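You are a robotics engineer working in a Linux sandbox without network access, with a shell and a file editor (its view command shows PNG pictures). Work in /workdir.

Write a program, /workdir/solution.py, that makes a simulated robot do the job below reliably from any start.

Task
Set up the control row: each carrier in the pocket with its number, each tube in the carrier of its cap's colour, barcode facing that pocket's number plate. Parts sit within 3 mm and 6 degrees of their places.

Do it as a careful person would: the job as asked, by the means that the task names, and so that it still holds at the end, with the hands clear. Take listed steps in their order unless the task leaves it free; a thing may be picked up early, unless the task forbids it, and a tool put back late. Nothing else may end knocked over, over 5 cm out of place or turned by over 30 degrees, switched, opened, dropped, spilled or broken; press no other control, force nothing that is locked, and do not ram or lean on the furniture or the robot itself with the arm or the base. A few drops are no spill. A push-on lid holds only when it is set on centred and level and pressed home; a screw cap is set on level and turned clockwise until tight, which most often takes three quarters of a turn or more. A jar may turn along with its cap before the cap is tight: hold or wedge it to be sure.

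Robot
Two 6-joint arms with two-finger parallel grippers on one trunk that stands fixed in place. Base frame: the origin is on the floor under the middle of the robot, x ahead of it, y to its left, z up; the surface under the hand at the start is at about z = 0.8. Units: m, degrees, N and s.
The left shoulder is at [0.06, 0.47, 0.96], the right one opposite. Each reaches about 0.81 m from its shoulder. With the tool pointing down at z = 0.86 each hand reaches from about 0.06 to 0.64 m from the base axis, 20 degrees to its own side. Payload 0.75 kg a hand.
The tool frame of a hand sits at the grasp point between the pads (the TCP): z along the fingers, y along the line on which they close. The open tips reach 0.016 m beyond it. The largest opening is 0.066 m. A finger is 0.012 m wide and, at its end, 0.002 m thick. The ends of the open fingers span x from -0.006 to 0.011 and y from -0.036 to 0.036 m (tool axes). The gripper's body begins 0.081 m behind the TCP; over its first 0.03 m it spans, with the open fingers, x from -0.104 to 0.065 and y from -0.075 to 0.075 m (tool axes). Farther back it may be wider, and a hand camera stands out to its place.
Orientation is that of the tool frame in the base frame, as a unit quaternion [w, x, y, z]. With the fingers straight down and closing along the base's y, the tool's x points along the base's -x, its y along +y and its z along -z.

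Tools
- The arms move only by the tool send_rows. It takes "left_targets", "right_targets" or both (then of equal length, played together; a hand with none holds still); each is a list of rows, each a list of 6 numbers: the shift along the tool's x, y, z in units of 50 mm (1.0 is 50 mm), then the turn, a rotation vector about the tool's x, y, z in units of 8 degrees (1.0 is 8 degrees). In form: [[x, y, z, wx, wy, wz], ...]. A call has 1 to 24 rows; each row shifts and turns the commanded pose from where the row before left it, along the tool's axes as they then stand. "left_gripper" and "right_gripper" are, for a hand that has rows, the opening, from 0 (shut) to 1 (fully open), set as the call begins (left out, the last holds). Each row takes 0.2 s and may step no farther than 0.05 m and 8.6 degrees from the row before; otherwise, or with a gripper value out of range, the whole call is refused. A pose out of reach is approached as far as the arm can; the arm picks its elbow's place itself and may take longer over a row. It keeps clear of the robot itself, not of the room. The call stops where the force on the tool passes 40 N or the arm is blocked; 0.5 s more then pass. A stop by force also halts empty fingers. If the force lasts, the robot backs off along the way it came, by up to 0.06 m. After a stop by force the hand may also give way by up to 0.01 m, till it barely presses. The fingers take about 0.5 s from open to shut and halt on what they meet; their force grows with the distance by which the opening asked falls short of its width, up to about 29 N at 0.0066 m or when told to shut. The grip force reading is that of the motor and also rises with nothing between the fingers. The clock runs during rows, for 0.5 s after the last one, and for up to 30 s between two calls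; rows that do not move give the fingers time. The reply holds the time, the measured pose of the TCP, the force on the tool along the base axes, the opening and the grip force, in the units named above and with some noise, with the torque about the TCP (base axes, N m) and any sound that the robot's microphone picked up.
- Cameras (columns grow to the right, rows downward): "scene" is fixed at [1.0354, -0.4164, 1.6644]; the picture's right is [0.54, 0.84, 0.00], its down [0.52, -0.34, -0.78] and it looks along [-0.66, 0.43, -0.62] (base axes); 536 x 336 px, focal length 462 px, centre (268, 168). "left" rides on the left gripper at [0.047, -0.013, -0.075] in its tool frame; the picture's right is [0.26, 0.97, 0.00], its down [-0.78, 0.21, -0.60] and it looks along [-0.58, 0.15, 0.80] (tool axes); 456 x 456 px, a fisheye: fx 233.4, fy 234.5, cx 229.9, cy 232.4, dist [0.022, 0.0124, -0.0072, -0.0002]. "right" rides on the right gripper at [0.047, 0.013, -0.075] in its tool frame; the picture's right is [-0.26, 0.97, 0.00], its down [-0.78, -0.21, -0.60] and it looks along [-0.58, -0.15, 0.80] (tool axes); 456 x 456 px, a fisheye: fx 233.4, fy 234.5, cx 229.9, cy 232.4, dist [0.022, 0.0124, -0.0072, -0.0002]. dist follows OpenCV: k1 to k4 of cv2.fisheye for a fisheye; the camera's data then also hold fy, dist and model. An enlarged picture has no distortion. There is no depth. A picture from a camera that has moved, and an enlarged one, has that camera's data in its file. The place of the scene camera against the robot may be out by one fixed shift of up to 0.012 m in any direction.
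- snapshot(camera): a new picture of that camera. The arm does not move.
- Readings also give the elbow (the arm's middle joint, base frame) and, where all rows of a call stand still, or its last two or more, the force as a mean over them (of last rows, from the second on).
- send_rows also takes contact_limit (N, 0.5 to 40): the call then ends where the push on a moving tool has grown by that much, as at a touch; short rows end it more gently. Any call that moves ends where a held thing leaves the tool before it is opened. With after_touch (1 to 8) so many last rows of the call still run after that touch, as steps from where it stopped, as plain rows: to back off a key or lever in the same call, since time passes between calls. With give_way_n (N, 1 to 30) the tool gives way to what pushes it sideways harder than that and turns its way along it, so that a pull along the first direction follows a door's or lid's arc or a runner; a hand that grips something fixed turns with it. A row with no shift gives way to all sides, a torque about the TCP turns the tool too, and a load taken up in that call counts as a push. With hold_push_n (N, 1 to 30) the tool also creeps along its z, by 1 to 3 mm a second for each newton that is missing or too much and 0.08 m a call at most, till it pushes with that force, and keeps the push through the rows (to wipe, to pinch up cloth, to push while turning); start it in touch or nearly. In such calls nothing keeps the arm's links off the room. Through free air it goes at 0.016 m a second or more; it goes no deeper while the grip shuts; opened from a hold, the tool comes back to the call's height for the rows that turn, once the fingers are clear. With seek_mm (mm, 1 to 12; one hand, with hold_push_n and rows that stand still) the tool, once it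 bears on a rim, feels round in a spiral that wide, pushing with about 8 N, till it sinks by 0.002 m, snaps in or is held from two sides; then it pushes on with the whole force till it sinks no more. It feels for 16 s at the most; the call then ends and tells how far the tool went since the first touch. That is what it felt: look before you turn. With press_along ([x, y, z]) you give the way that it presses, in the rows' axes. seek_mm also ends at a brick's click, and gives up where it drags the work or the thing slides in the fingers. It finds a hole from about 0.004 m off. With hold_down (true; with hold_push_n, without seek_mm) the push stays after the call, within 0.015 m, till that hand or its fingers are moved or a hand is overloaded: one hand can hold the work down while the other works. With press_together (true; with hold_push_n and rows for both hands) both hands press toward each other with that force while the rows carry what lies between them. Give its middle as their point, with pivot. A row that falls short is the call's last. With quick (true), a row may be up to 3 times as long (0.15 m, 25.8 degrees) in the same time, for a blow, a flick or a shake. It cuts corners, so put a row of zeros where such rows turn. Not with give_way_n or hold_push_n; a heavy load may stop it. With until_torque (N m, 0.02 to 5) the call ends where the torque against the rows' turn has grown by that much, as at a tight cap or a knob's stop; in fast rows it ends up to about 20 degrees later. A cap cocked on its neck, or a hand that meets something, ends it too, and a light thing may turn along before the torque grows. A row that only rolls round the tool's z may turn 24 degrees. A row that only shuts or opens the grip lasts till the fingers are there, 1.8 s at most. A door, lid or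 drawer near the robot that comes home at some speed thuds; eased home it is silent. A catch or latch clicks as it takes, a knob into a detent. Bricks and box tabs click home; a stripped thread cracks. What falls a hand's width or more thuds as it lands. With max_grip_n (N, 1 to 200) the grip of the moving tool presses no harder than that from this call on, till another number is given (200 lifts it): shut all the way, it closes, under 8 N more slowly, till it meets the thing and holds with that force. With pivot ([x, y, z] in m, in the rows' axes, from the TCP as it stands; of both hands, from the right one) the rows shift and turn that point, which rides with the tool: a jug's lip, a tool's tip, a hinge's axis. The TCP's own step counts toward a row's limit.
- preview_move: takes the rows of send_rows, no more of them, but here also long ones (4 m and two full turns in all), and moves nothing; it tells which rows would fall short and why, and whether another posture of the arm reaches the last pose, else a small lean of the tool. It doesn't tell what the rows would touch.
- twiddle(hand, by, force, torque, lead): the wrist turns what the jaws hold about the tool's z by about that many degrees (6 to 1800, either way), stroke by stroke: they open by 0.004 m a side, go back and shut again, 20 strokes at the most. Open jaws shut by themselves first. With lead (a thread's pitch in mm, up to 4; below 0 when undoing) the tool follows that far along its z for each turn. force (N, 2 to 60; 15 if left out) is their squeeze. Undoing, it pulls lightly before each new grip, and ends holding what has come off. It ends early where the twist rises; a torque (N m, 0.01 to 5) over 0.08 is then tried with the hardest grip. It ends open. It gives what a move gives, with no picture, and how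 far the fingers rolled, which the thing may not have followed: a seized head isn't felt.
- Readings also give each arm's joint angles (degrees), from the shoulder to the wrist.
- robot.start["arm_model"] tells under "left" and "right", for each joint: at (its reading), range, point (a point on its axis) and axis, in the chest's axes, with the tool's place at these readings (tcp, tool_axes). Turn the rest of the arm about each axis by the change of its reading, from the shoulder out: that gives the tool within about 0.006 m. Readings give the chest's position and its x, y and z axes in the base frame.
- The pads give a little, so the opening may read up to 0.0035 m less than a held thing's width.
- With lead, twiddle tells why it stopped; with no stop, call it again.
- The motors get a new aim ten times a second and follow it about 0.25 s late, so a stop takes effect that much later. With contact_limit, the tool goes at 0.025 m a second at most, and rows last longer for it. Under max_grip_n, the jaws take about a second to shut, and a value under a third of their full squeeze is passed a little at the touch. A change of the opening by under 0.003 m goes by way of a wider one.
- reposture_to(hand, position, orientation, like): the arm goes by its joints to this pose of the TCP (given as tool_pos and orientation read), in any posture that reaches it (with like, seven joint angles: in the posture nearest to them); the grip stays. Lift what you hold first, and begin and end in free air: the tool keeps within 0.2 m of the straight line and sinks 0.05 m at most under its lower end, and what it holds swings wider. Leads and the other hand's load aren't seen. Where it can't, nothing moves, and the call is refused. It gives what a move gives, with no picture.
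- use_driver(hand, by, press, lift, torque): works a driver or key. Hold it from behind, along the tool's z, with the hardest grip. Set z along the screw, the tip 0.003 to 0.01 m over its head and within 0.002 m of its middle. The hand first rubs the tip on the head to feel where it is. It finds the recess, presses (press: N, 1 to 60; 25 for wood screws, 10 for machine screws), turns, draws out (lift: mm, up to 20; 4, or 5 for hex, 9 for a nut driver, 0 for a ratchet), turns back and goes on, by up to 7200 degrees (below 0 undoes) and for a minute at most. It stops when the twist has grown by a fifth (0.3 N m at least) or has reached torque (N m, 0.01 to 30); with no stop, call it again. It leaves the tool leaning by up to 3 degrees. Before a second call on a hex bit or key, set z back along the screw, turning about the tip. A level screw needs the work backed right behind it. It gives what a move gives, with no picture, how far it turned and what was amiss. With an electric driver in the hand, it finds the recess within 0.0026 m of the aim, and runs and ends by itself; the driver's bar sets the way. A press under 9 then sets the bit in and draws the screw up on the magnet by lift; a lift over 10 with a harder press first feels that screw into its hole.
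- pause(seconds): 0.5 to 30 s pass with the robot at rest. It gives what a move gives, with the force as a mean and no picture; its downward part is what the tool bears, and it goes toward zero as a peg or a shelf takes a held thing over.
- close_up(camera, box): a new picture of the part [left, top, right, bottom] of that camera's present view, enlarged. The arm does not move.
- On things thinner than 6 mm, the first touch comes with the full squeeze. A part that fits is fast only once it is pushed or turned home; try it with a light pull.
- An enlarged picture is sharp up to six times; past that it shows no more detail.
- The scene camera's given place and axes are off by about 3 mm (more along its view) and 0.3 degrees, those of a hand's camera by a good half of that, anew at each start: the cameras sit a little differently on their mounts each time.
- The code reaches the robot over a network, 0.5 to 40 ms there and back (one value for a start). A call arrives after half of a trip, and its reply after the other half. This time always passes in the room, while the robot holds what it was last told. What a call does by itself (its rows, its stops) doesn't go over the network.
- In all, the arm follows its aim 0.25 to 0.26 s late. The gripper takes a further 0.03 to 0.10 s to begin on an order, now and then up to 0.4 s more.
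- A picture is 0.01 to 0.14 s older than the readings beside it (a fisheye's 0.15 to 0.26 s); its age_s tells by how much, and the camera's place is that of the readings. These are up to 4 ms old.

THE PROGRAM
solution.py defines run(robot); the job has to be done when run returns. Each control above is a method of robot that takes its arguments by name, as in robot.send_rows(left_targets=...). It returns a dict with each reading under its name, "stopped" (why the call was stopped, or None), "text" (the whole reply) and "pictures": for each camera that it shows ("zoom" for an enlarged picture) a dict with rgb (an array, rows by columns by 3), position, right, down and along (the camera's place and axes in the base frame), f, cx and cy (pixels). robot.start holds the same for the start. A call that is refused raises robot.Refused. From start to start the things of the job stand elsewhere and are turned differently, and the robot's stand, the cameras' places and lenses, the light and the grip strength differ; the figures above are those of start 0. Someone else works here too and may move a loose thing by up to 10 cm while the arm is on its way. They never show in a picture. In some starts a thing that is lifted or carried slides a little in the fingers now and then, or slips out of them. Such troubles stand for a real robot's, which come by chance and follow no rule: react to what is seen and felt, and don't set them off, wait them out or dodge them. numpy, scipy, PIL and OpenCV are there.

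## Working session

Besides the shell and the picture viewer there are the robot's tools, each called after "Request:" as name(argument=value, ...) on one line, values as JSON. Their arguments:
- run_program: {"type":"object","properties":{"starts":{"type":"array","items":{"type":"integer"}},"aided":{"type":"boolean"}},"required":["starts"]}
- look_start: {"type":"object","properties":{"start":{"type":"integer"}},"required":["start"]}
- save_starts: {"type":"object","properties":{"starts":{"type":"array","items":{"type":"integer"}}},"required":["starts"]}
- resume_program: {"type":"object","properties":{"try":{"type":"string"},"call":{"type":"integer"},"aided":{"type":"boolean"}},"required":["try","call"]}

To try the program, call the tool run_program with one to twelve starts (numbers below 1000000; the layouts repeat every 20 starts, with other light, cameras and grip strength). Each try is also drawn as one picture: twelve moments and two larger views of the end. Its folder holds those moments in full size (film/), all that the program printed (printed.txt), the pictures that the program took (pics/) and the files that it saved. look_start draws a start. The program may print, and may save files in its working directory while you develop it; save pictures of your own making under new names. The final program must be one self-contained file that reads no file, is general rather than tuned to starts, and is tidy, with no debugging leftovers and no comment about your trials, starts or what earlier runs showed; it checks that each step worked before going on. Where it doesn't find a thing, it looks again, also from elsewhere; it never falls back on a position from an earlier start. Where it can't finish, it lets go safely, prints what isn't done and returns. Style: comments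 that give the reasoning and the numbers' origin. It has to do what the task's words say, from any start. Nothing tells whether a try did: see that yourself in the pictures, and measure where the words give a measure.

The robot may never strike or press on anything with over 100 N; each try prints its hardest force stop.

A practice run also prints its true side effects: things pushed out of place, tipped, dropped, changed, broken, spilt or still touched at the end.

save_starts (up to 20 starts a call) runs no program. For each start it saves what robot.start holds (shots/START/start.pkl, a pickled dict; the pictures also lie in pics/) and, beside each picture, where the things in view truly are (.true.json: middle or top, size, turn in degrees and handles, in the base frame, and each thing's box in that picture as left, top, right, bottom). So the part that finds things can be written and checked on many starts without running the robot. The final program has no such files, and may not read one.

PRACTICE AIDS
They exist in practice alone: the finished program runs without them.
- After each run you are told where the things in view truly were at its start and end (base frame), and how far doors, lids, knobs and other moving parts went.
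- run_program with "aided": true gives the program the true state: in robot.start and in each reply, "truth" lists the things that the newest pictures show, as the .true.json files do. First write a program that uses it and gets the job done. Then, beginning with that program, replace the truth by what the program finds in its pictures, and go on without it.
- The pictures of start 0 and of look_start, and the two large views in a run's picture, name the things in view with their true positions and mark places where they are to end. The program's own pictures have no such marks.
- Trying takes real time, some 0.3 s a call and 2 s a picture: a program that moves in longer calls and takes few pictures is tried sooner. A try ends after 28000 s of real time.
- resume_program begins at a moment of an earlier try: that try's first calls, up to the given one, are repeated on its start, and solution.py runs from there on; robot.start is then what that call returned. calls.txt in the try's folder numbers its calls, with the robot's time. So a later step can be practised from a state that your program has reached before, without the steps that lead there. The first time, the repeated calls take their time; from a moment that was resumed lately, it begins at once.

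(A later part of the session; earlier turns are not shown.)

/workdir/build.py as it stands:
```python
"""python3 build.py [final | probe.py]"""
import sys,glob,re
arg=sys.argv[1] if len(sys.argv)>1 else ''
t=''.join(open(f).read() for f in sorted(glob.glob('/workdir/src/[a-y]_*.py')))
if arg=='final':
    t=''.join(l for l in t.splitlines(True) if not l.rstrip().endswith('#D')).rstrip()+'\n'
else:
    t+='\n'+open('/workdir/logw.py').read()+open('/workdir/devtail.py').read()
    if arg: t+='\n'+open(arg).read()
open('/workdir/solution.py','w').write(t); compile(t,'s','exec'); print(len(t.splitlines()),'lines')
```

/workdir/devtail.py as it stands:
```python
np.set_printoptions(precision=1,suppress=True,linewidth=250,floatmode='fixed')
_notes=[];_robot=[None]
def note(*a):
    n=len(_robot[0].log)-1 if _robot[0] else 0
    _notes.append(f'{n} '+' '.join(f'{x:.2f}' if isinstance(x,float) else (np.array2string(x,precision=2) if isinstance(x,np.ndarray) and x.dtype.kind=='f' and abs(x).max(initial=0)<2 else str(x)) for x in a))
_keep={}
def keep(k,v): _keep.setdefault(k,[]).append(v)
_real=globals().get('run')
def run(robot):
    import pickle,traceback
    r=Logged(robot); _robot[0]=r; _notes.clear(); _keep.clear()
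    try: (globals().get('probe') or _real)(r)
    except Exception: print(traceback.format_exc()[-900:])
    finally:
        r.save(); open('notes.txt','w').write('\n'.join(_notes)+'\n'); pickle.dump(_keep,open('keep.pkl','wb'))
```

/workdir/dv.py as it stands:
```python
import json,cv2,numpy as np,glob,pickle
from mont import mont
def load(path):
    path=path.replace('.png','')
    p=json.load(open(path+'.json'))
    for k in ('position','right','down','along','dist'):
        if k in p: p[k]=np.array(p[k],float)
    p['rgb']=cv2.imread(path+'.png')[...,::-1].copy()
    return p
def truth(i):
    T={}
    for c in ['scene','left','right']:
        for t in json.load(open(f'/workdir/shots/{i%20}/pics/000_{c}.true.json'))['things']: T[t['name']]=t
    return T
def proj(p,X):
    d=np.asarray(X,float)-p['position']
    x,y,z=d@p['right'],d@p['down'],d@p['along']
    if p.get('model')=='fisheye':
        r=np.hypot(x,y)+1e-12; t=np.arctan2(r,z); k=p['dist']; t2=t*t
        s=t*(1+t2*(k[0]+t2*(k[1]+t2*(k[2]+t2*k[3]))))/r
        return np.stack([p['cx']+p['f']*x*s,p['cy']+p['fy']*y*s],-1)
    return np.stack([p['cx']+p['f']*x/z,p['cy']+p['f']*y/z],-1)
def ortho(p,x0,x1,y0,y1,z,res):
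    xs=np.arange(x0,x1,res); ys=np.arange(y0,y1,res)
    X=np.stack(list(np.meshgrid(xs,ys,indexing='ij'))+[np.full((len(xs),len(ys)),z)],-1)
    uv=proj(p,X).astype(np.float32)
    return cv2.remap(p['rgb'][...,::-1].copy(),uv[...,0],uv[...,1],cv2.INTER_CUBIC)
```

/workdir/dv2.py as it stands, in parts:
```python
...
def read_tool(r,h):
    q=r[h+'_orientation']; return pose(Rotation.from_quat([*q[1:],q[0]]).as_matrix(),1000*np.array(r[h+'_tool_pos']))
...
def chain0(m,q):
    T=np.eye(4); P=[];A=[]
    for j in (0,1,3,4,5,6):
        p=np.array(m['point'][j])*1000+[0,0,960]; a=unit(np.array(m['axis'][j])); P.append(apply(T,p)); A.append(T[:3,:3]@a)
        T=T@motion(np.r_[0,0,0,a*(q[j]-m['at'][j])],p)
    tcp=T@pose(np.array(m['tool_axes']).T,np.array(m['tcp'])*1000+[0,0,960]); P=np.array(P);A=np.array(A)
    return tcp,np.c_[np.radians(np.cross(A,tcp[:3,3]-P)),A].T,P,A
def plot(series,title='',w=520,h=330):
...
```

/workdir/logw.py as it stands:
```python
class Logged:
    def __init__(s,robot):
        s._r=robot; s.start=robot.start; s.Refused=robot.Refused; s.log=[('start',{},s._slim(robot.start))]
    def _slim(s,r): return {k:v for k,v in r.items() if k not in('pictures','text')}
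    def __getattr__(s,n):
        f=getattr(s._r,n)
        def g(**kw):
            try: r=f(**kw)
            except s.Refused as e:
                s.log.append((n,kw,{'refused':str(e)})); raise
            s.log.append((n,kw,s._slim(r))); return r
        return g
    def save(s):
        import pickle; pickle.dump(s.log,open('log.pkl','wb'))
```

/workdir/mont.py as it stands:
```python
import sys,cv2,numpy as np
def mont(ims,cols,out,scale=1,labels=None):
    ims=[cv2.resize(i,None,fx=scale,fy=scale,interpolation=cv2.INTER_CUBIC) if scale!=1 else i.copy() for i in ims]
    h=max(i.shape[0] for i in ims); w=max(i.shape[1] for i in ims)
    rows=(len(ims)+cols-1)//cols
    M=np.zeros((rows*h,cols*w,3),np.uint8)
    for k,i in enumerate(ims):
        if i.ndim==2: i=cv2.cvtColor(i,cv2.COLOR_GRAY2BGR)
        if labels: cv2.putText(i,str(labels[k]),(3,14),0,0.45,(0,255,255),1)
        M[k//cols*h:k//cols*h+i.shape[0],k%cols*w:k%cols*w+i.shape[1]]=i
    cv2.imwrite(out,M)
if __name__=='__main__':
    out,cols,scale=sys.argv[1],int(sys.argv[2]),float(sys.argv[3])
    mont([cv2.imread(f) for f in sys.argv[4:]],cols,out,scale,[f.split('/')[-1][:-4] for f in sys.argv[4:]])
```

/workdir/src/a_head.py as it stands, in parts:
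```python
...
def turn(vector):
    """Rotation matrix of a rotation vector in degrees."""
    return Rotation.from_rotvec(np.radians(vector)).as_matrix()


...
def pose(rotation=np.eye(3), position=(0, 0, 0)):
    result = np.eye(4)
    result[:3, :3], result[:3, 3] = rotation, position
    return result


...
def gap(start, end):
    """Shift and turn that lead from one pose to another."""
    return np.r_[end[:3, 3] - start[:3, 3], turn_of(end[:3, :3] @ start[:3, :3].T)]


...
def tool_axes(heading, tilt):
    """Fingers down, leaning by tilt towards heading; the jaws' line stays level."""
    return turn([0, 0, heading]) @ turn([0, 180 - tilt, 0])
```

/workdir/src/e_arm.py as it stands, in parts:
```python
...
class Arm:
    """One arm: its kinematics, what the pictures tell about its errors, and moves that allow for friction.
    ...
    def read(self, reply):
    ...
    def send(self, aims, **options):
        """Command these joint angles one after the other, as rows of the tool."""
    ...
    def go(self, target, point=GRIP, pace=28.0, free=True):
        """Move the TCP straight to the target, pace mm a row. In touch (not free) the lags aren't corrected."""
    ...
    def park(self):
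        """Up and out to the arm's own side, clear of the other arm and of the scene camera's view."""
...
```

```bash
cd /workdir && cat runs/008_start2/printed.txt; cut -c1-215 runs/008_start2/notes.txt | sed 's/  */ /g' | awk 'NR<36 || NR>72' | cut -c1-700
```

```text
1 park [-0.33 -1.07 0.15 0.10 -0.27 -0.22] 1.30 None
2 park [-0.06 -0.94 0.01 -0.12 -0.21 0.06] 3.10 None
6 go left by [ 90.8 -228.4 -96.4 -5.6 -30.7 -16.9] miss [ 1.8 -0.8 6.9 -0.0 0.1 0.1] dq [-0.15 -0.84 0.05 -0.04 -0.53 -0.15] lag [ 0.03 -0.44 -0.40 -0.29 -0.78 0.10] F [-4.9 4.2 0.9]
7 go left by [ 1.9 -0.9 6.8 0.4 0.3 0.3] miss [ 2.1 -1.9 2.7 -0.7 -0.4 -0.4] dq [-0.07 0.09 -0.57 0.18 0.02 -0.40] lag [-0.04 -0.35 -0.99 0.43 0.27 -0.65] F [-3.7 4.6 -1.6]
8 go left by [ 1.9 -1.9 2.7 -0.6 -0.8 -0.3] miss [-1.36 0.57 -0.32 -0.18 0.59 0.05] dq [ 0.04 -0.16 0.22 0.18 0.06 0.12] lag [ 0.00 -1.26 -0.77 -0.10 -0.50 0.28] F [ 0.9 0.8 -3.2]
9 go left by [-1.21 0.48 -0.72 0.05 0.43 0.20] miss [ 0.84 0.64 0.51 -0.42 -0.07 0.14] dq [-0.08 -0.05 0.15 -0.34 -0.30 0.51] lag [-0.08 -1.31 -0.62 0.02 -0.03 0.02] F [ 0.2 0.7 -4.8]
10 go left by [ 0.83 0.56 0.35 -0.01 -0.22 0.37] miss [ 0.22 -0.07 -0.10 -0.37 0.03 -0.44] dq [-0.01 0.02 0.06 -0.08 -0.18 -0.14] lag [-0.09 -1.29 -0.57 -0.25 -0.21 0.09] F [-0.3 1.0 -4.7]
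10 SETTLE True 5
12 go left by [ 0.1 -0.3 -5.0 0.4 0.4 -0.0] miss [-0.58 1.13 -1.40 -0.40 0.04 -0.33] dq [-0.03 0.13 -0.08 0.24 0.44 -0.25] lag [-0.11 0.03 -0.64 -0.00 -0.09 -0.16] F [-0.7 1.9 2.9]
13 go left by [-0.8 1.2 -6.3 -0.4 -0.6 -0.2] miss [ 2.3 -1.9 4.2 -0.3 0.1 -0.3] dq [ 0.01 -0.16 -0.50 -0.13 0.04 -0.18] lag [-0.11 -0.13 -0.05 -0.35 -0.22 -0.03] F [-0.1 -1.5 3.9]
14 go left by [ 2.1 -1.8 -0.9 -0.3 -0.5 -0.2] miss [-0.3 -1.4 2.8 -0.5 0.6 -0.1] dq [ 0.03 -0.32 -0.12 0.50 -0.04 -0.30] lag [-0.08 -0.34 -0.17 0.21 -0.28 -0.26] F [-1.9 1.3 2.4]
15 go left by [-0.3 -1.4 -2.2 -0.3 0.3 0.1] miss [ 0.17 -0.25 -0.11 -0.29 0.38 -0.08] dq [-0.00 0.05 -0.04 0.03 -0.04 0.14] lag [-0.08 -0.17 -0.20 0.19 -0.30 -0.12] F [-0.80 1.60 1.80]
16 go left by [ 0.1 -0.3 39.9 -0.0 0.1 0.1] miss [-0.4 0.1 2.2 -0.4 0.0 -0.2] dq [ 0.07 -0.35 0.08 -0.12 0.00 0.09] lag [-0.01 -1.55 -0.68 0.05 0.09 -0.09] F [ 0.7 -0.2 -5.5]
17 go left by [ -36.4 -105.2 -17.8 7.3 11.5 -34.2] miss [-0.26 -1.33 1.80 0.02 -0.06 0.15] dq [ 0.18 0.05 -0.44 -0.17 0.36 0.39] lag [ 0.27 -0.13 -1.15 -0.07 0.45 0.26] F [-6.7 7.4 -1.8]
18 go left by [-0.25 -1.18 1.77 -0.50 -0.01 0.09] miss [-2.3 2.2 -1.0 0.8 0.5 0.1] dq [-0.05 -0.22 0.44 0.28 0.31 -0.09] lag [ 0.23 -1.63 -0.71 0.28 0.02 0.18] F [ 2.9 -3.0 -3.1]
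19 go left by [-2.2 2.1 -0.9 0.6 0.7 0.0] miss [-0.35 1.42 -0.60 0.40 -0.12 -0.02] dq [-0.06 -0.08 0.17 -0.04 0.15 -0.13] lag [ 0.17 -1.71 -0.54 0.13 0.45 0.05] F [ 3.5 -4.7 -3.6]
20 go left by [-0.33 1.38 -0.35 0.42 0.09 -0.05] miss [ 0.69 -0.04 -0.30 -0.01 -0.44 -0.07] dq [ 0.01 0.00 0.03 -0.19 -0.17 -0.05] lag [ 0.17 -1.71 -0.51 -0.19 0.23 0.00] F [ 3.4 -3.8 -3.8]
20 SETTLE True 4
22 go left by [ 0.6 0.1 -5.3 -0.4 -0.5 -0.1] miss [ 1.57 -0.81 0.20 0.20 -0.29 -0.07] dq [-0.03 0.05 -0.06 -0.17 -0.36 -0.04] lag [ 0.14 -1.66 0.09 -0.28 -0.47 -0.03] F [ 5.6 -8.2 -0.2]
23 go left by [ 1.6 -0.8 -4.8 0.2 -0.1 -0.1] miss [ 0.9 -1.1 3.2 -0.3 -0.3 0.4] dq [ 0.03 -0.10 -0.45 -0.10 0.28 0.48] lag [ 0.17 -0.25 -0.35 -0.31 -0.04 0.44] F [-0.8 1.0 3.3]
24 go left by [ 0.84 -1.09 -1.78 -0.21 -0.04 0.36] miss [ 0.91 -1.01 1.40 -0.51 -0.56 0.37] dq [ 0.01 -0.16 0.06 -0.06 -0.45 0.36] lag [ 0.18 -0.38 -0.29 -0.37 -0.61 0.22] F [-4.5 4.1 1.8]
25 go left by [ 0.7 -1.0 -3.6 -0.7 -0.4 0.3] miss [-0.40 -0.86 0.40 -0.16 0.17 0.37] dq [-0.04 -0.01 -0.06 0.44 -0.03 0.11] lag [ 0.14 -0.38 0.06 0.07 -0.46 0.19] F [ 0.9 -1.8 3.6]
26 go left by [-0.3 -0.8 40.4 -0.2 0.2 0.3] miss [-0.72 0.23 1.30 -0.22 -0.34 0.01] dq [ 0.07 -0.41 0.43 -0.06 -0.40 0.07] lag [ 0.21 -1.95 -0.55 0.09 -0.10 0.21] F [ 0.9 -0.7 -4.8]
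27 go left by [ 42.0 -78.9 -18.7 -2.7 -2.4 3.7] miss [ 1.0 -2.5 3.4 -0.4 -0.3 0.2] dq [ 0.10 0.14 -0.80 -0.11 0.19 0.33] lag [ 0.30 -0.17 -1.51 -0.38 0.24 0.52] F [-6.4 11.5 -1.6]
28 go left by [ 0.9 -2.3 3.7 -0.6 -0.2 0.1] miss [0.92 0.72 0.50 0.02 0.05 0.15] dq [-0.22 -0.13 0.08 0.33 -0.02 -0.20] lag [ 0.08 -0.30 -1.11 0.44 0.22 0.18] F [-8.3 11.1 -1.7]
29 go left by [ 0.90 0.63 0.05 0.14 -0.21 0.24] miss [-0.41 -0.02 0.60 -0.21 0.23 -0.31] dq [ 0.00 -0.12 0.20 0.10 -0.18 -0.24] lag [ 0.08 -0.42 -0.92 -0.23 0.04 0.03] F [-5.5 6.7 -0.7]
29 SETTLE True 3
31 go left by [-0.2 0.1 -4.4 -0.1 -0.1 -0.2] miss [-0.12 -0.74 0.70 -0.32 0.30 -0.18] dq [-0.01 -0.02 -0.06 0.11 -0.08 -0.07] lag [ 0.07 -0.44 0.02 -0.12 -0.52 0.04] F [ 1.2 -0.7 3.3]
32 go left by [-0.2 -0.7 -4.3 -0.4 -0.1 -0.0] miss [-0.03 0.93 -0.30 0.12 0.36 -0.35] dq [-0.06 -0.15 0.31 0.03 -0.13 -0.28] lag [ 0.01 -0.59 0.36 0.34 -0.62 -0.25] F [ 0.3 -1.6 2.6]
33 go left by [-0.1 0.9 -5.3 0.1 -0.2 -0.2] miss [-0.36 -0.08 0.10 0.07 0.62 -0.17] dq [ 0.02 0.03 -0.09 0.06 0.17 -0.05] lag [ 0.04 -0.57 0.14 -0.21 -0.40 0.01] F [ 1.7 -1.9 2.6]
34 go left by [-0.4 -0.0 -4.9 0.3 0.4 0.0] miss [ 1.9 0.2 4.5 -0.1 -0.2 -0.3] dq [-0.03 -0.13 -0.61 -0.40 0.60 -0.04] lag [ 0.01 -0.36 -0.47 -0.08 0.20 -0.03] F [-3.2 3.2 1.6]
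35 go left by [ 1.7 0.1 44.5 0.1 -0.5 -0.1] miss [-1.43 1.28 0.30 -0.23 0.37 -0.54] dq [ 0.00 -0.46 0.73 0.13 -0.26 -0.42] lag [ 0.0 -2.2 -0.4 -0.1 -0.1 -0.4] F [ 1.5 -0.9 -4.4]
36 go left by [-40.9 153.5 -19.7 1.0 2.0 22.0] miss [ 0.6 1.1 -3.2 0.2 0.3 -0.1] dq [-0.25 0.33 0.12 0.23 -0.12 -0.39] lag [-0.43 -1.67 0.30 0.08 -0.59 -0.27] F [ 7.0 -7.9 0.4]
37 go left by [ 0.6 1.0 -3.2 0.6 0.1 0.1] miss [ 0.94 -1.46 -0.00 -0.31 0.11 -0.11] dq [ 0.12 0.29 -0.38 -0.21 0.08 0.21] lag [-0.31 -0.02 -0.08 -0.23 0.09 0.10] F [ 0.8 -0.1 3.3]
38 go left by [ 0.92 -1.29 0.40 -0.37 -0.28 -0.06] miss [-1.59 -0.62 1.30 -0.02 0.28 -0.20] dq [ 0.23 -0.31 0.10 -0.06 0.09 0.09] lag [-0.08 -0.33 0.02 -0.28 -0.46 0.18] F [-0.9 0.9 3.3]
78 go right by [-143.8 -48.2 -19.9 -2.1 3.0 -1.1] miss [ 0.46 0.46 -1.39 -0.36 0.43 -0.05] dq [-0.03 0.54 -0.46 0.08 0.47 -0.02] lag [ 0.07 -1.32 -0.14 -0.05 0.11 0.08] F [7.7 7.9 0.3]
78 SETTLE True 1
80 go right by [ 0.5 0.6 -6.4 -0.5 0.5 0.0] miss [ 0.11 0.02 -1.10 0.00 0.06 -0.05] dq [ 0.00 0.20 -0.05 -0.01 0.03 -0.01] lag [ 0.07 -0.03 -0.19 -0.06 -0.05 0.07] F [2.1 1.0 4.1]
81 go right by [ 0.2 0.2 -6.0 -0.5 0.5 0.0] miss [ 0.29 0.18 0.28 0.43 -0.53 -0.01] dq [ 0.07 0.06 -0.16 -0.15 0.13 0.08] lag [ 0.14 -0.04 -0.35 -0.21 0.07 0.15] F [-2.3 -2.7 1.5]
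82 go right by [ 0.1 0.2 -4.7 0.5 -0.5 0.0] miss [ 0.58 0.47 0.59 0.40 -0.42 -0.01] dq [-0.03 -0.27 0.27 0.09 -0.60 -0.10] lag [ 0.11 -0.31 0.32 -0.12 -0.58 0.06] F [1.1 1.3 3.8]
83 go right by [ 0.6 0.7 -4.3 -0.2 0.2 0.0] miss [ 1.21 1.02 1.48 0.72 -0.68 -0.00] dq [-0.04 0.10 -0.47 0.06 0.26 -0.08] lag [ 0.08 0.04 -0.15 -0.06 -0.08 -0.03] F [1.2 0.0 4.7]
84 go right by [ 1.2 0.8 41.5 0.7 -0.8 -0.0] miss [ 0.09 0.61 -1.10 -0.02 0.17 -0.15] dq [ 0.04 0.23 -0.08 -0.02 -0.03 0.23] lag [ 0.11 -1.31 -1.15 -0.08 0.18 0.03] F [-0.2 0.8 -5.1]
85 go right by [ 11.2 -145.4 -21.1 -2.4 7.8 -35.9] miss [ 0.30 -0.22 0.20 -0.11 -0.00 -0.00] dq [ 0.01 0.05 -0.10 -0.11 0.10 0.05] lag [-0.11 -1.35 0.11 -0.04 0.28 0.14] F [ 8.9 4.7 -1.6]
86 go right by [ 0.2 -0.0 -109.8 -0.0 0.0 -0.0] miss [ 0.45 -0.18 0.28 0.11 -0.34 -0.11] dq [-0.05 -0.19 0.19 0.05 -0.36 0.07] lag [-0.16 -0.20 0.35 0.01 -0.55 0.21] F [1.3 1.1 3.8]
87 touch stopped in row 4 (right hand): the force on the tool changed by as much as was asked; the commanded pose now lies on the row's line, as far along as the tool got [ 340.2 -339.9 17.1] [-2.8 -1.5 0.4] time
left_tool_pos: [0.2996, 0.4197, 1.0458]
left_orientation: [-0.006, 0.001, 1.0, 0.003]
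left_force: [0.7, -0.3, 0.7]
left_wrist_torque: [0.03, -0.03, 0.01]
left_grip_width: 0.0658
left_grip_force: 0.0
left_joint angles: [12.0, -21.0, 0.0, 114.0, -0.2, 87.8, 11.9]
left_elbow: [0.0091, 0.4821, 1.2579]
right_tool_pos: [0.3402, -0.3399, 0.8171]
right_orientation: [-0.003, 0.0, 1.0, 0.0]
right_force: [-2.8, -1.5, 0.4]
right_wrist_torque: [0.28, -0.16, -0.03]
right_grip_width: 0.0661
right_grip_force: 0.0
right_joint angles: [24.9, 10.6, 0.0, 128.6, 0.1, 41.1, 24.7]
right_elbow: [0.1631, -0.4225, 1.2431]
right joints allow a turn about the tool's z of: [150.0, -200.0]
chest position: [-0.0, 0.0001, 0.96]
chest axes: [[1.0, 0.0, 0.0], [0.0, 1.0, 0.0], [0.0, 0.0, 1.0]]
stopped in row 4 (right hand): the force on the tool changed by as much as was asked; the commanded pose now lies on the row's line, as far along as the tool got
88 still [ 340.2 -339.9 17.1] [-2.2 -1.3 -0.7]
89 go right by [-0.5 -0.2 22.9 0.6 -1.2 -0.1] miss [-5.1 -2.5 -5.9 -0.9 1.8 0.0] dq [-0.01 0.59 0.73 -0.03 -0.23 0.01] lag [-0.01 -0.78 -0.39 -0.03 0.02 0.13] F [ 0.5 -0.3 -6.4]
90 go right by [-4.9 -2.2 14.0 -0.9 1.9 0.0] miss [-1.9 -2.2 -2.1 -0.5 0.6 -0.1] dq [-0.11 0.27 0.15 -0.14 0.29 0.09] lag [-0.12 -0.74 -0.53 -0.17 0.39 0.22] F [ 0.2 0.0 -7.6]
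91 go right by [-1.8 -2.1 17.9 -0.6 0.5 -0.1] miss [-0.95 -0.00 -1.99 -0.00 0.34 0.11] dq [ 0.08 0.29 0.11 0.00 -0.08 -0.04] lag [-0.05 -0.57 -0.48 -0.07 0.20 0.08] F [ 0.3 0.2 -6.2]
92 go right by [ -0.9 0.0 -22.0 -0.0 0.3 0.1] miss [-0.8 -0.5 -3.7 -0.3 0.9 0.1] dq [-0.04 0.90 -0.29 0.06 0.37 -0.19] lag [-0.09 0.78 -0.03 0.06 -0.04 -0.24] F [0.3 0.0 3.1]
93 go right by [ -0.6 -0.3 -13.7 -0.6 1.3 0.1] miss [-0.2 -0.8 -2.3 -0.0 0.1 -0.3] dq [-0.09 0.55 -0.18 -0.04 0.18 0.27] lag [-0.17 0.97 -0.21 0.02 -0.00 0.10] F [ 1.4 -0.4 3.6]
94 go right by [-0.2 -0.7 97.7 -0.2 0.0 -0.3] miss [ 2.1 0.9 0.0 0.1 0.1 -0.1] dq [ 0.04 0.45 -0.50 -0.07 0.11 0.18] lag [-0.14 -0.23 -1.02 -0.12 0.34 0.28] F [ 0.6 -0.1 -4.8]
```

```bash
cd /workdir && cat > p2.py <<'E'
def probe(robot):
    a=Arm(robot,'right'); a.park()
    T=pose(tool_axes(40,20),[480,-50,200]); a.go(T)
    d=np.array([.25,.55,.3,.3,-.5,.3])
    for n in(1,3,10):
        for sg in(1,-1):
            L=[]
            for k in range(12):
                a0=a.aim.copy(); a.send([a0+sg*d*(i+1)/n for i in range(n)]); L.append(a.aim-a.joints)
            keep((n,sg),np.array(L))
    d=np.array([0,0,0,.3,-.3,.3])
    for n in(1,6):
        for sg in(1,-1):
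            L=[]
            for k in range(10):
                a0=a.aim.copy(); a.send([a0+sg*d*(i+1)/n for i in range(n)]); L.append(a.aim-a.joints)
            keep((-n,sg),np.array(L))
E
python3 build.py p2.py
```

```text
673 lines
```

Request:
run_program(starts=[2])

```text
start 2: the program ran to its end; ended at 165 s after 114 calls; force stops 0; side effects: none; picture: runs/009_start2/film.png
truly, at the start (base frame, m): red banded carrier middle [0.321, 0.108, 0.823], turned 48.0 degrees; yellow banded carrier middle [0.382, 0.274, 0.823], turned 130.0 degrees; green banded carrier middle [0.38, 0.195, 0.823], turned 97.0 degrees; blue banded carrier middle [0.512, 0.322, 0.823], turned -157.0 degrees; grey banded carrier middle [0.49, 0.259, 0.823], turned -99.0 degrees; red capped control tube middle [0.355, -0.028, 0.845], turned -40.0 degrees; yellow capped control tube middle [0.355, -0.116, 0.845], turned -125.0 degrees; green capped control tube middle [0.355, 0.016, 0.845], turned -80.0 degrees; blue capped control tube middle [0.355, -0.072, 0.845], turned -155.0 degrees
truly, at the end (base frame, m): red banded carrier middle [0.321, 0.108, 0.823], turned 48.0 degrees; yellow banded carrier middle [0.382, 0.274, 0.823], turned 130.0 degrees; green banded carrier middle [0.38, 0.195, 0.823], turned 97.0 degrees; blue banded carrier middle [0.512, 0.322, 0.823], turned -157.0 degrees; grey banded carrier middle [0.49, 0.259, 0.823], turned -99.0 degrees; red capped control tube middle [0.355, -0.028, 0.845], turned -40.0 degrees; yellow capped control tube middle [0.355, -0.116, 0.845], turned -125.0 degrees; green capped control tube middle [0.355, 0.016, 0.845], turned -80.0 degrees; blue capped control tube middle [0.355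, -0.072, 0.845], turned -155.0 degrees; far left drawer middle [0.428, 0.044, 0.626], slid to 0.0 (shut 0.0, open 0.36)
truly, parts that move: middle left drawer slides from 0 (shut) to 360 (open) mm: 0 at the start, 0 to 0 on the way, 0 at the end; far left drawer slides from 0 (shut) to 360 (open) mm: 0 at the start, 0 to 0 on the way, 0 at the end
```

```bash
cd /workdir && cat > /tmp/a.py <<'E'
exec(open('/workdir/dv2.py').read())
K=pickle.load(open(sorted(glob.glob('runs/*/keep.pkl'))[-1],'rb'))
ims=[]
for j in range(6):
    ims.append(plot([(np.arange(len(K[n,1][0])*2),np.r_[K[n,1][0][:,j],K[n,-1][0][:,j]]) for n in(1,3,10,-1,-6)],f'j{j} lag: red 1 row, green 3, blue 10; wrist only: orange 1, purple 6'))
mont(ims,3,'v/a.png')
E
python3 /tmp/a.py
```

```text
(no output)
```

View /workdir/v/a.png

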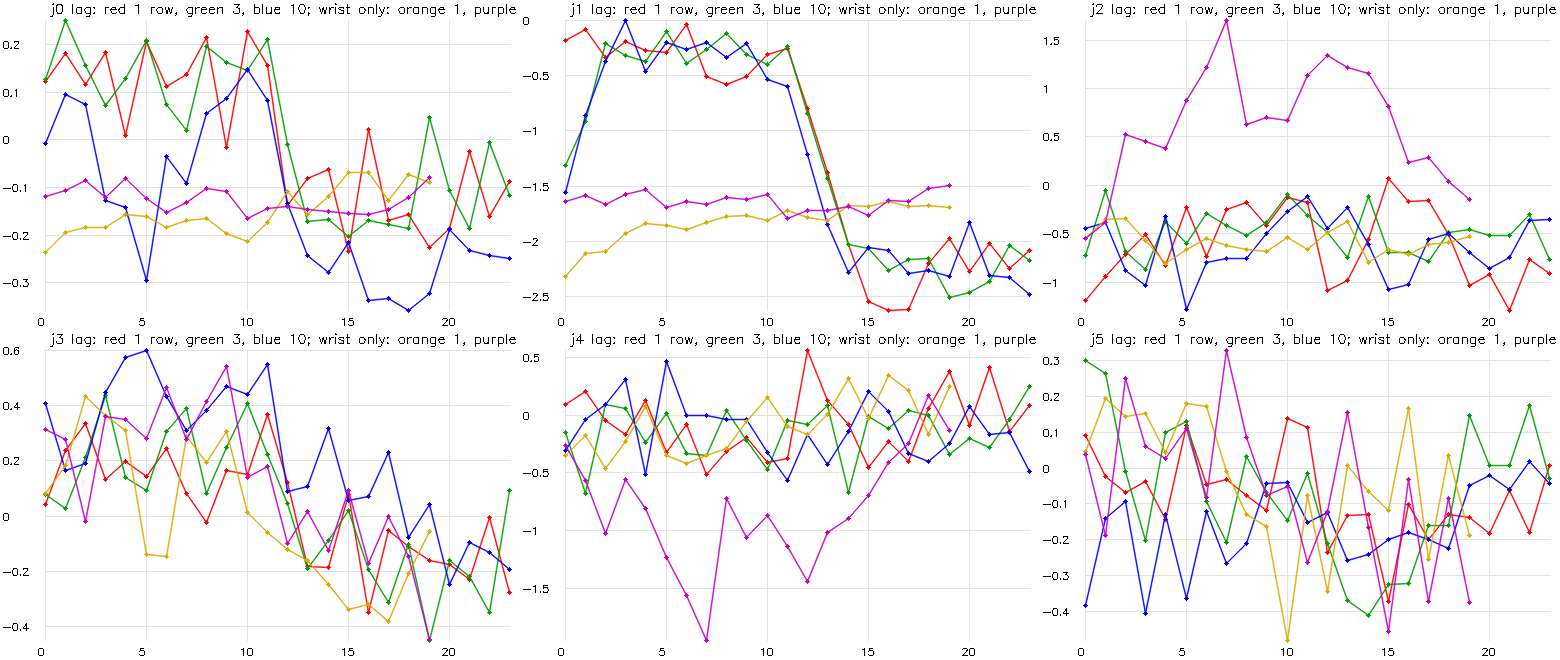

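```bash
cd /workdir && cat > /tmp/a.py <<'E'
exec(open('/workdir/dv2.py').read())
log=pickle.load(open('runs/009_start2/log.pkl','rb'))
m=log[0][2]['arm_model']['right']
R=[r for n,k,r in log[2:]]
Q=np.array([r['right_joint angles'] for r in R])
E=np.array([gap(chain0(m,r['right_joint angles'])[0],read_tool(r,'right')) for r in R])
print(E.mean(0),E.std(0))
print(Q[73:113:2])
L=np.array([gap(read_tool(R[0],'left'),read_tool(r,'left')) for r in R]); print('left still',L.std(0), np.array([r['left_joint angles'] for r in R]).std(0))
print(np.array(log[95][1]['right_targets'])[:2]*1000)
d=np.array([.25,.55,.3,.3,-.5,.3]); Q=Q[:,[0,1,3,4,5,6]]
ims=[]
for j in range(6):
    S=[]
    for b in range(3):
        c=np.r_[np.arange(1,13),np.arange(11,-1,-1)]*d[j]
        S.append((np.arange(24),c+Q[0,j]-Q[1+24*b:25+24*b,j]))
    ims.append(plot(S,f'j{j}'))
mont(ims,3,'v/a.png')
E
python3 /tmp/a.py
```

```text
[ 0.04 -0.    0.05  0.    0.01 -0.01] [0.27 0.27 0.37 0.06 0.06 0.06]
[[46.  39.4  0.  49.  -1.9 74.9  5.7]
 [46.  39.1  0.  49.  -1.8 74.2  6.3]
 [46.  39.   0.  49.2 -1.1 73.3  7. ]
 [46.  38.9  0.  49.1  0.  73.   7.5]
 [46.  38.9  0.  49.1  0.2 72.3  8.4]
 [46.  38.8  0.  49.2  0.6 71.8  8.6]
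 [46.  38.8  0.  49.1 -0.1 72.8  7.9]
 [46.  38.8  0.  49.3 -0.5 73.   7.1]
 [45.9 38.7  0.  49.2 -1.1 73.5  6.4]
 [45.9 38.7  0.  49.2 -1.9 74.5  5.9]
 [45.9 38.7  0.  49.2 -2.2 74.6  5.8]
 [45.9 38.7  0.  48.2 -1.4 74.8  6.3]
 [45.9 38.7  0.  48.1 -1.1 74.1  7.1]
 [45.9 38.7  0.  47.3 -0.5 74.2  7.6]
 [45.9 38.7  0.  47.8  0.  72.8  8.1]
 [45.9 38.7  0.  47.7  0.4 73.   8.2]
 [46.  38.8  0.  47.3 -0.1 74.   7.8]
 [46.  38.7  0.  47.4 -0.6 74.1  7.2]
 [46.  38.7  0.  48.3 -1.2 74.2  6.5]
 [46.  38.6  0.  48.4 -1.8 74.3  6. ]]
left still [0.18 0.2  0.83 0.08 0.08 0.  ] [0.   0.08 0.   0.2  0.04 0.24 0.  ]
[[-3.15  3.69 -0.   -6.6  -5.63  7.9 ]
 [-3.14  3.69 -0.   -6.61 -5.63  7.91]]
```

View /workdir/v/a.png

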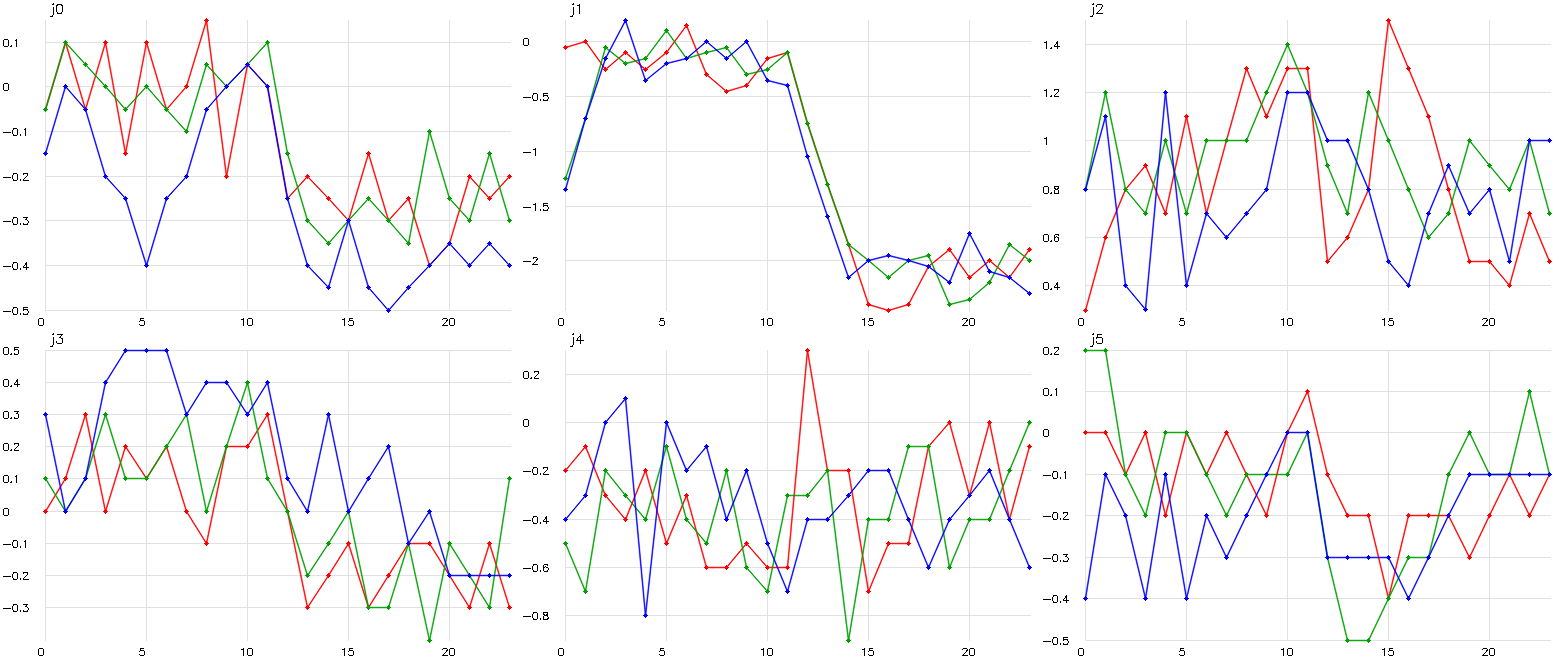

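```bash
cd /workdir && cat > /tmp/a.py <<'E'
exec(open('/workdir/dv2.py').read())
log=pickle.load(open('runs/009_start2/log.pkl','rb'))
R=[r for n,k,r in log[:]]
t=np.array([r['time_s'] for r in R])
Q=np.array([r['left_joint angles'] for r in R]); P=np.array([r['left_tool_pos'] for r in R])*1000
ims=[plot([(t,Q[:,j]-Q[0,j]) for j in(0,1,3,4,5,6)],'left q'),plot([(t,P[:,j]-P[0,j]) for j in range(3)],'left pos')]
Q=np.array([r['right_joint angles'] for r in R])[74:]
ims.append(plot([(t[74:],Q[:,j]-Q[0,j]) for j in(0,1,3,4,5,6)],'right q wrist only'))
mont(ims,3,'v/a.png')
for n,k,r in log[94:106]: print(r['right_force'],r['right_wrist_torque'],r['right_joint angles'],r['right_tool_pos'],r['time_s'])
E
python3 /tmp/a.py
```

```text
[7.7, 9.1, 1.1] [0.07, -0.03, -0.03] [45.9, 38.7, 0.0, 49.2, -2.2, 74.3, 5.8] [0.4791, -0.0479, 0.9778] 130.2
[-1.6, -0.6, -3.8] [0.18, -0.2, -0.02] [45.9, 38.7, 0.0, 49.2, -2.2, 74.6, 5.8] [0.4785, -0.0484, 0.9781] 132.0
[-1.8, -2.3, -3.0] [-0.02, 0.1, -0.02] [45.9, 38.6, 0.0, 49.0, -1.9, 74.7, 6.3] [0.4781, -0.0474, 0.9796] 133.7
[-7.0, -7.7, -4.7] [0.1, -0.19, -0.04] [45.9, 38.7, 0.0, 48.2, -1.4, 74.8, 6.3] [0.4784, -0.0445, 0.9843] 135.5
[8.0, 8.9, 3.1] [-0.25, 0.15, -0.02] [45.9, 38.6, 0.0, 48.2, -1.4, 74.0, 6.7] [0.4799, -0.0428, 0.9856] 137.2
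[-7.9, -7.4, -4.8] [0.12, -0.26, -0.02] [45.9, 38.7, 0.0, 48.1, -1.1, 74.1, 7.1] [0.4794, -0.0424, 0.9857] 139.0
[-9.6, -8.6, -5.3] [0.13, -0.24, 0.01] [45.9, 38.7, 0.0, 47.8, -0.7, 74.1, 7.2] [0.479, -0.0404, 0.987] 140.7
[-11.2, -10.5, -4.5] [0.01, -0.15, 0.01] [45.9, 38.7, 0.0, 47.3, -0.5, 74.2, 7.6] [0.4791, -0.0393, 0.9897] 142.5
[-9.6, -9.6, -1.6] [-0.04, -0.03, 0.01] [45.9, 38.7, 0.0, 46.9, -0.1, 74.2, 7.6] [0.4789, -0.0375, 0.9924] 144.2
[-7.6, -8.5, -3.8] [0.11, -0.19, -0.01] [45.9, 38.7, 0.0, 47.8, 0.0, 72.8, 8.1] [0.48, -0.036, 0.988] 146.0
[-6.0, -6.5, -2.8] [-0.07, 0.01, 0.03] [45.9, 38.7, 0.0, 47.8, 0.2, 72.8, 8.6] [0.4796, -0.0355, 0.9882] 147.7
[-8.1, -9.7, -5.3] [0.13, -0.25, -0.03] [45.9, 38.7, 0.0, 47.7, 0.4, 73.0, 8.2] [0.4786, -0.0352, 0.9883] 149.5
```

View /workdir/v/a.png

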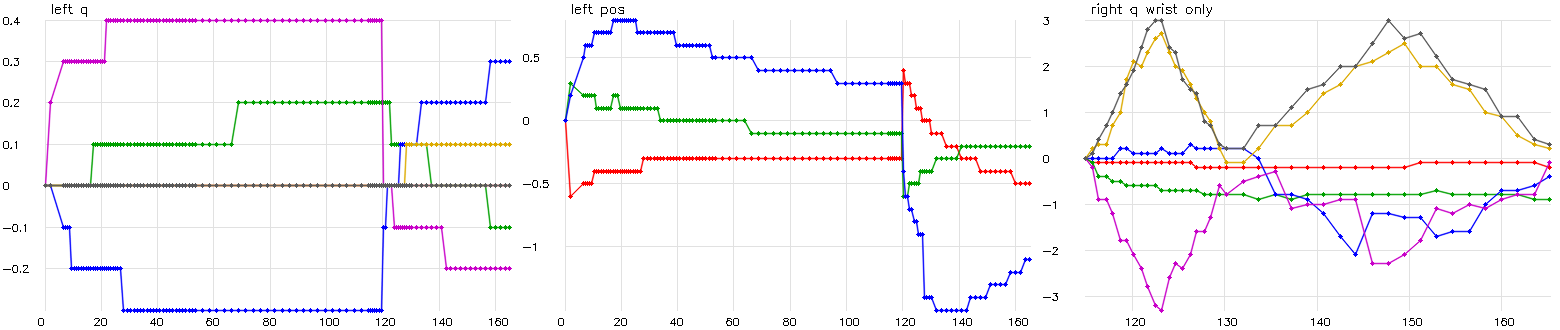

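```bash
cd /workdir && cat > /tmp/a.py <<'E'
exec(open('/workdir/dv2.py').read())
log=pickle.load(open('runs/009_start2/log.pkl','rb'))
C=pose(tool_axes(0,0),[300,-420,1050]); E=[];F=[];Tq=[]
for n,k,r in log[2:]:
    for row in k['right_targets']:
        row=np.array(row); C=C@pose(turn(row[3:]*8),row[:3]*50)
    e=gap(C,read_tool(r,'right')); Rz=turn([0,0,45]); E.append(np.r_[e[:3]@Rz,e[3:]@Rz]); F.append(np.array(r['right_force'])@Rz); Tq.append(np.array(r['right_wrist_torque'])@Rz)
E=np.array(E);F=np.array(F);Tq=np.array(Tq); x=np.arange(len(E))
mont([plot([(x,E[:,j]) for j in range(3)],'read-cmd radial,lateral,z',800),plot([(x,E[:,j]) for j in range(3,6)],'rot',800),plot([(x,F[:,j]) for j in range(3)],'F',800),plot([(x,Tq[:,j]) for j in range(3)],'Tq',800)],2,'v/a.png')
E
python3 /tmp/a.py; sed -n 96,99p runs/009_start2/calls.txt | cut -c1-300
```

```text
96 133.7 s send_rows
97 135.5 s send_rows
98 137.2 s send_rows
99 139.0 s send_rows
```

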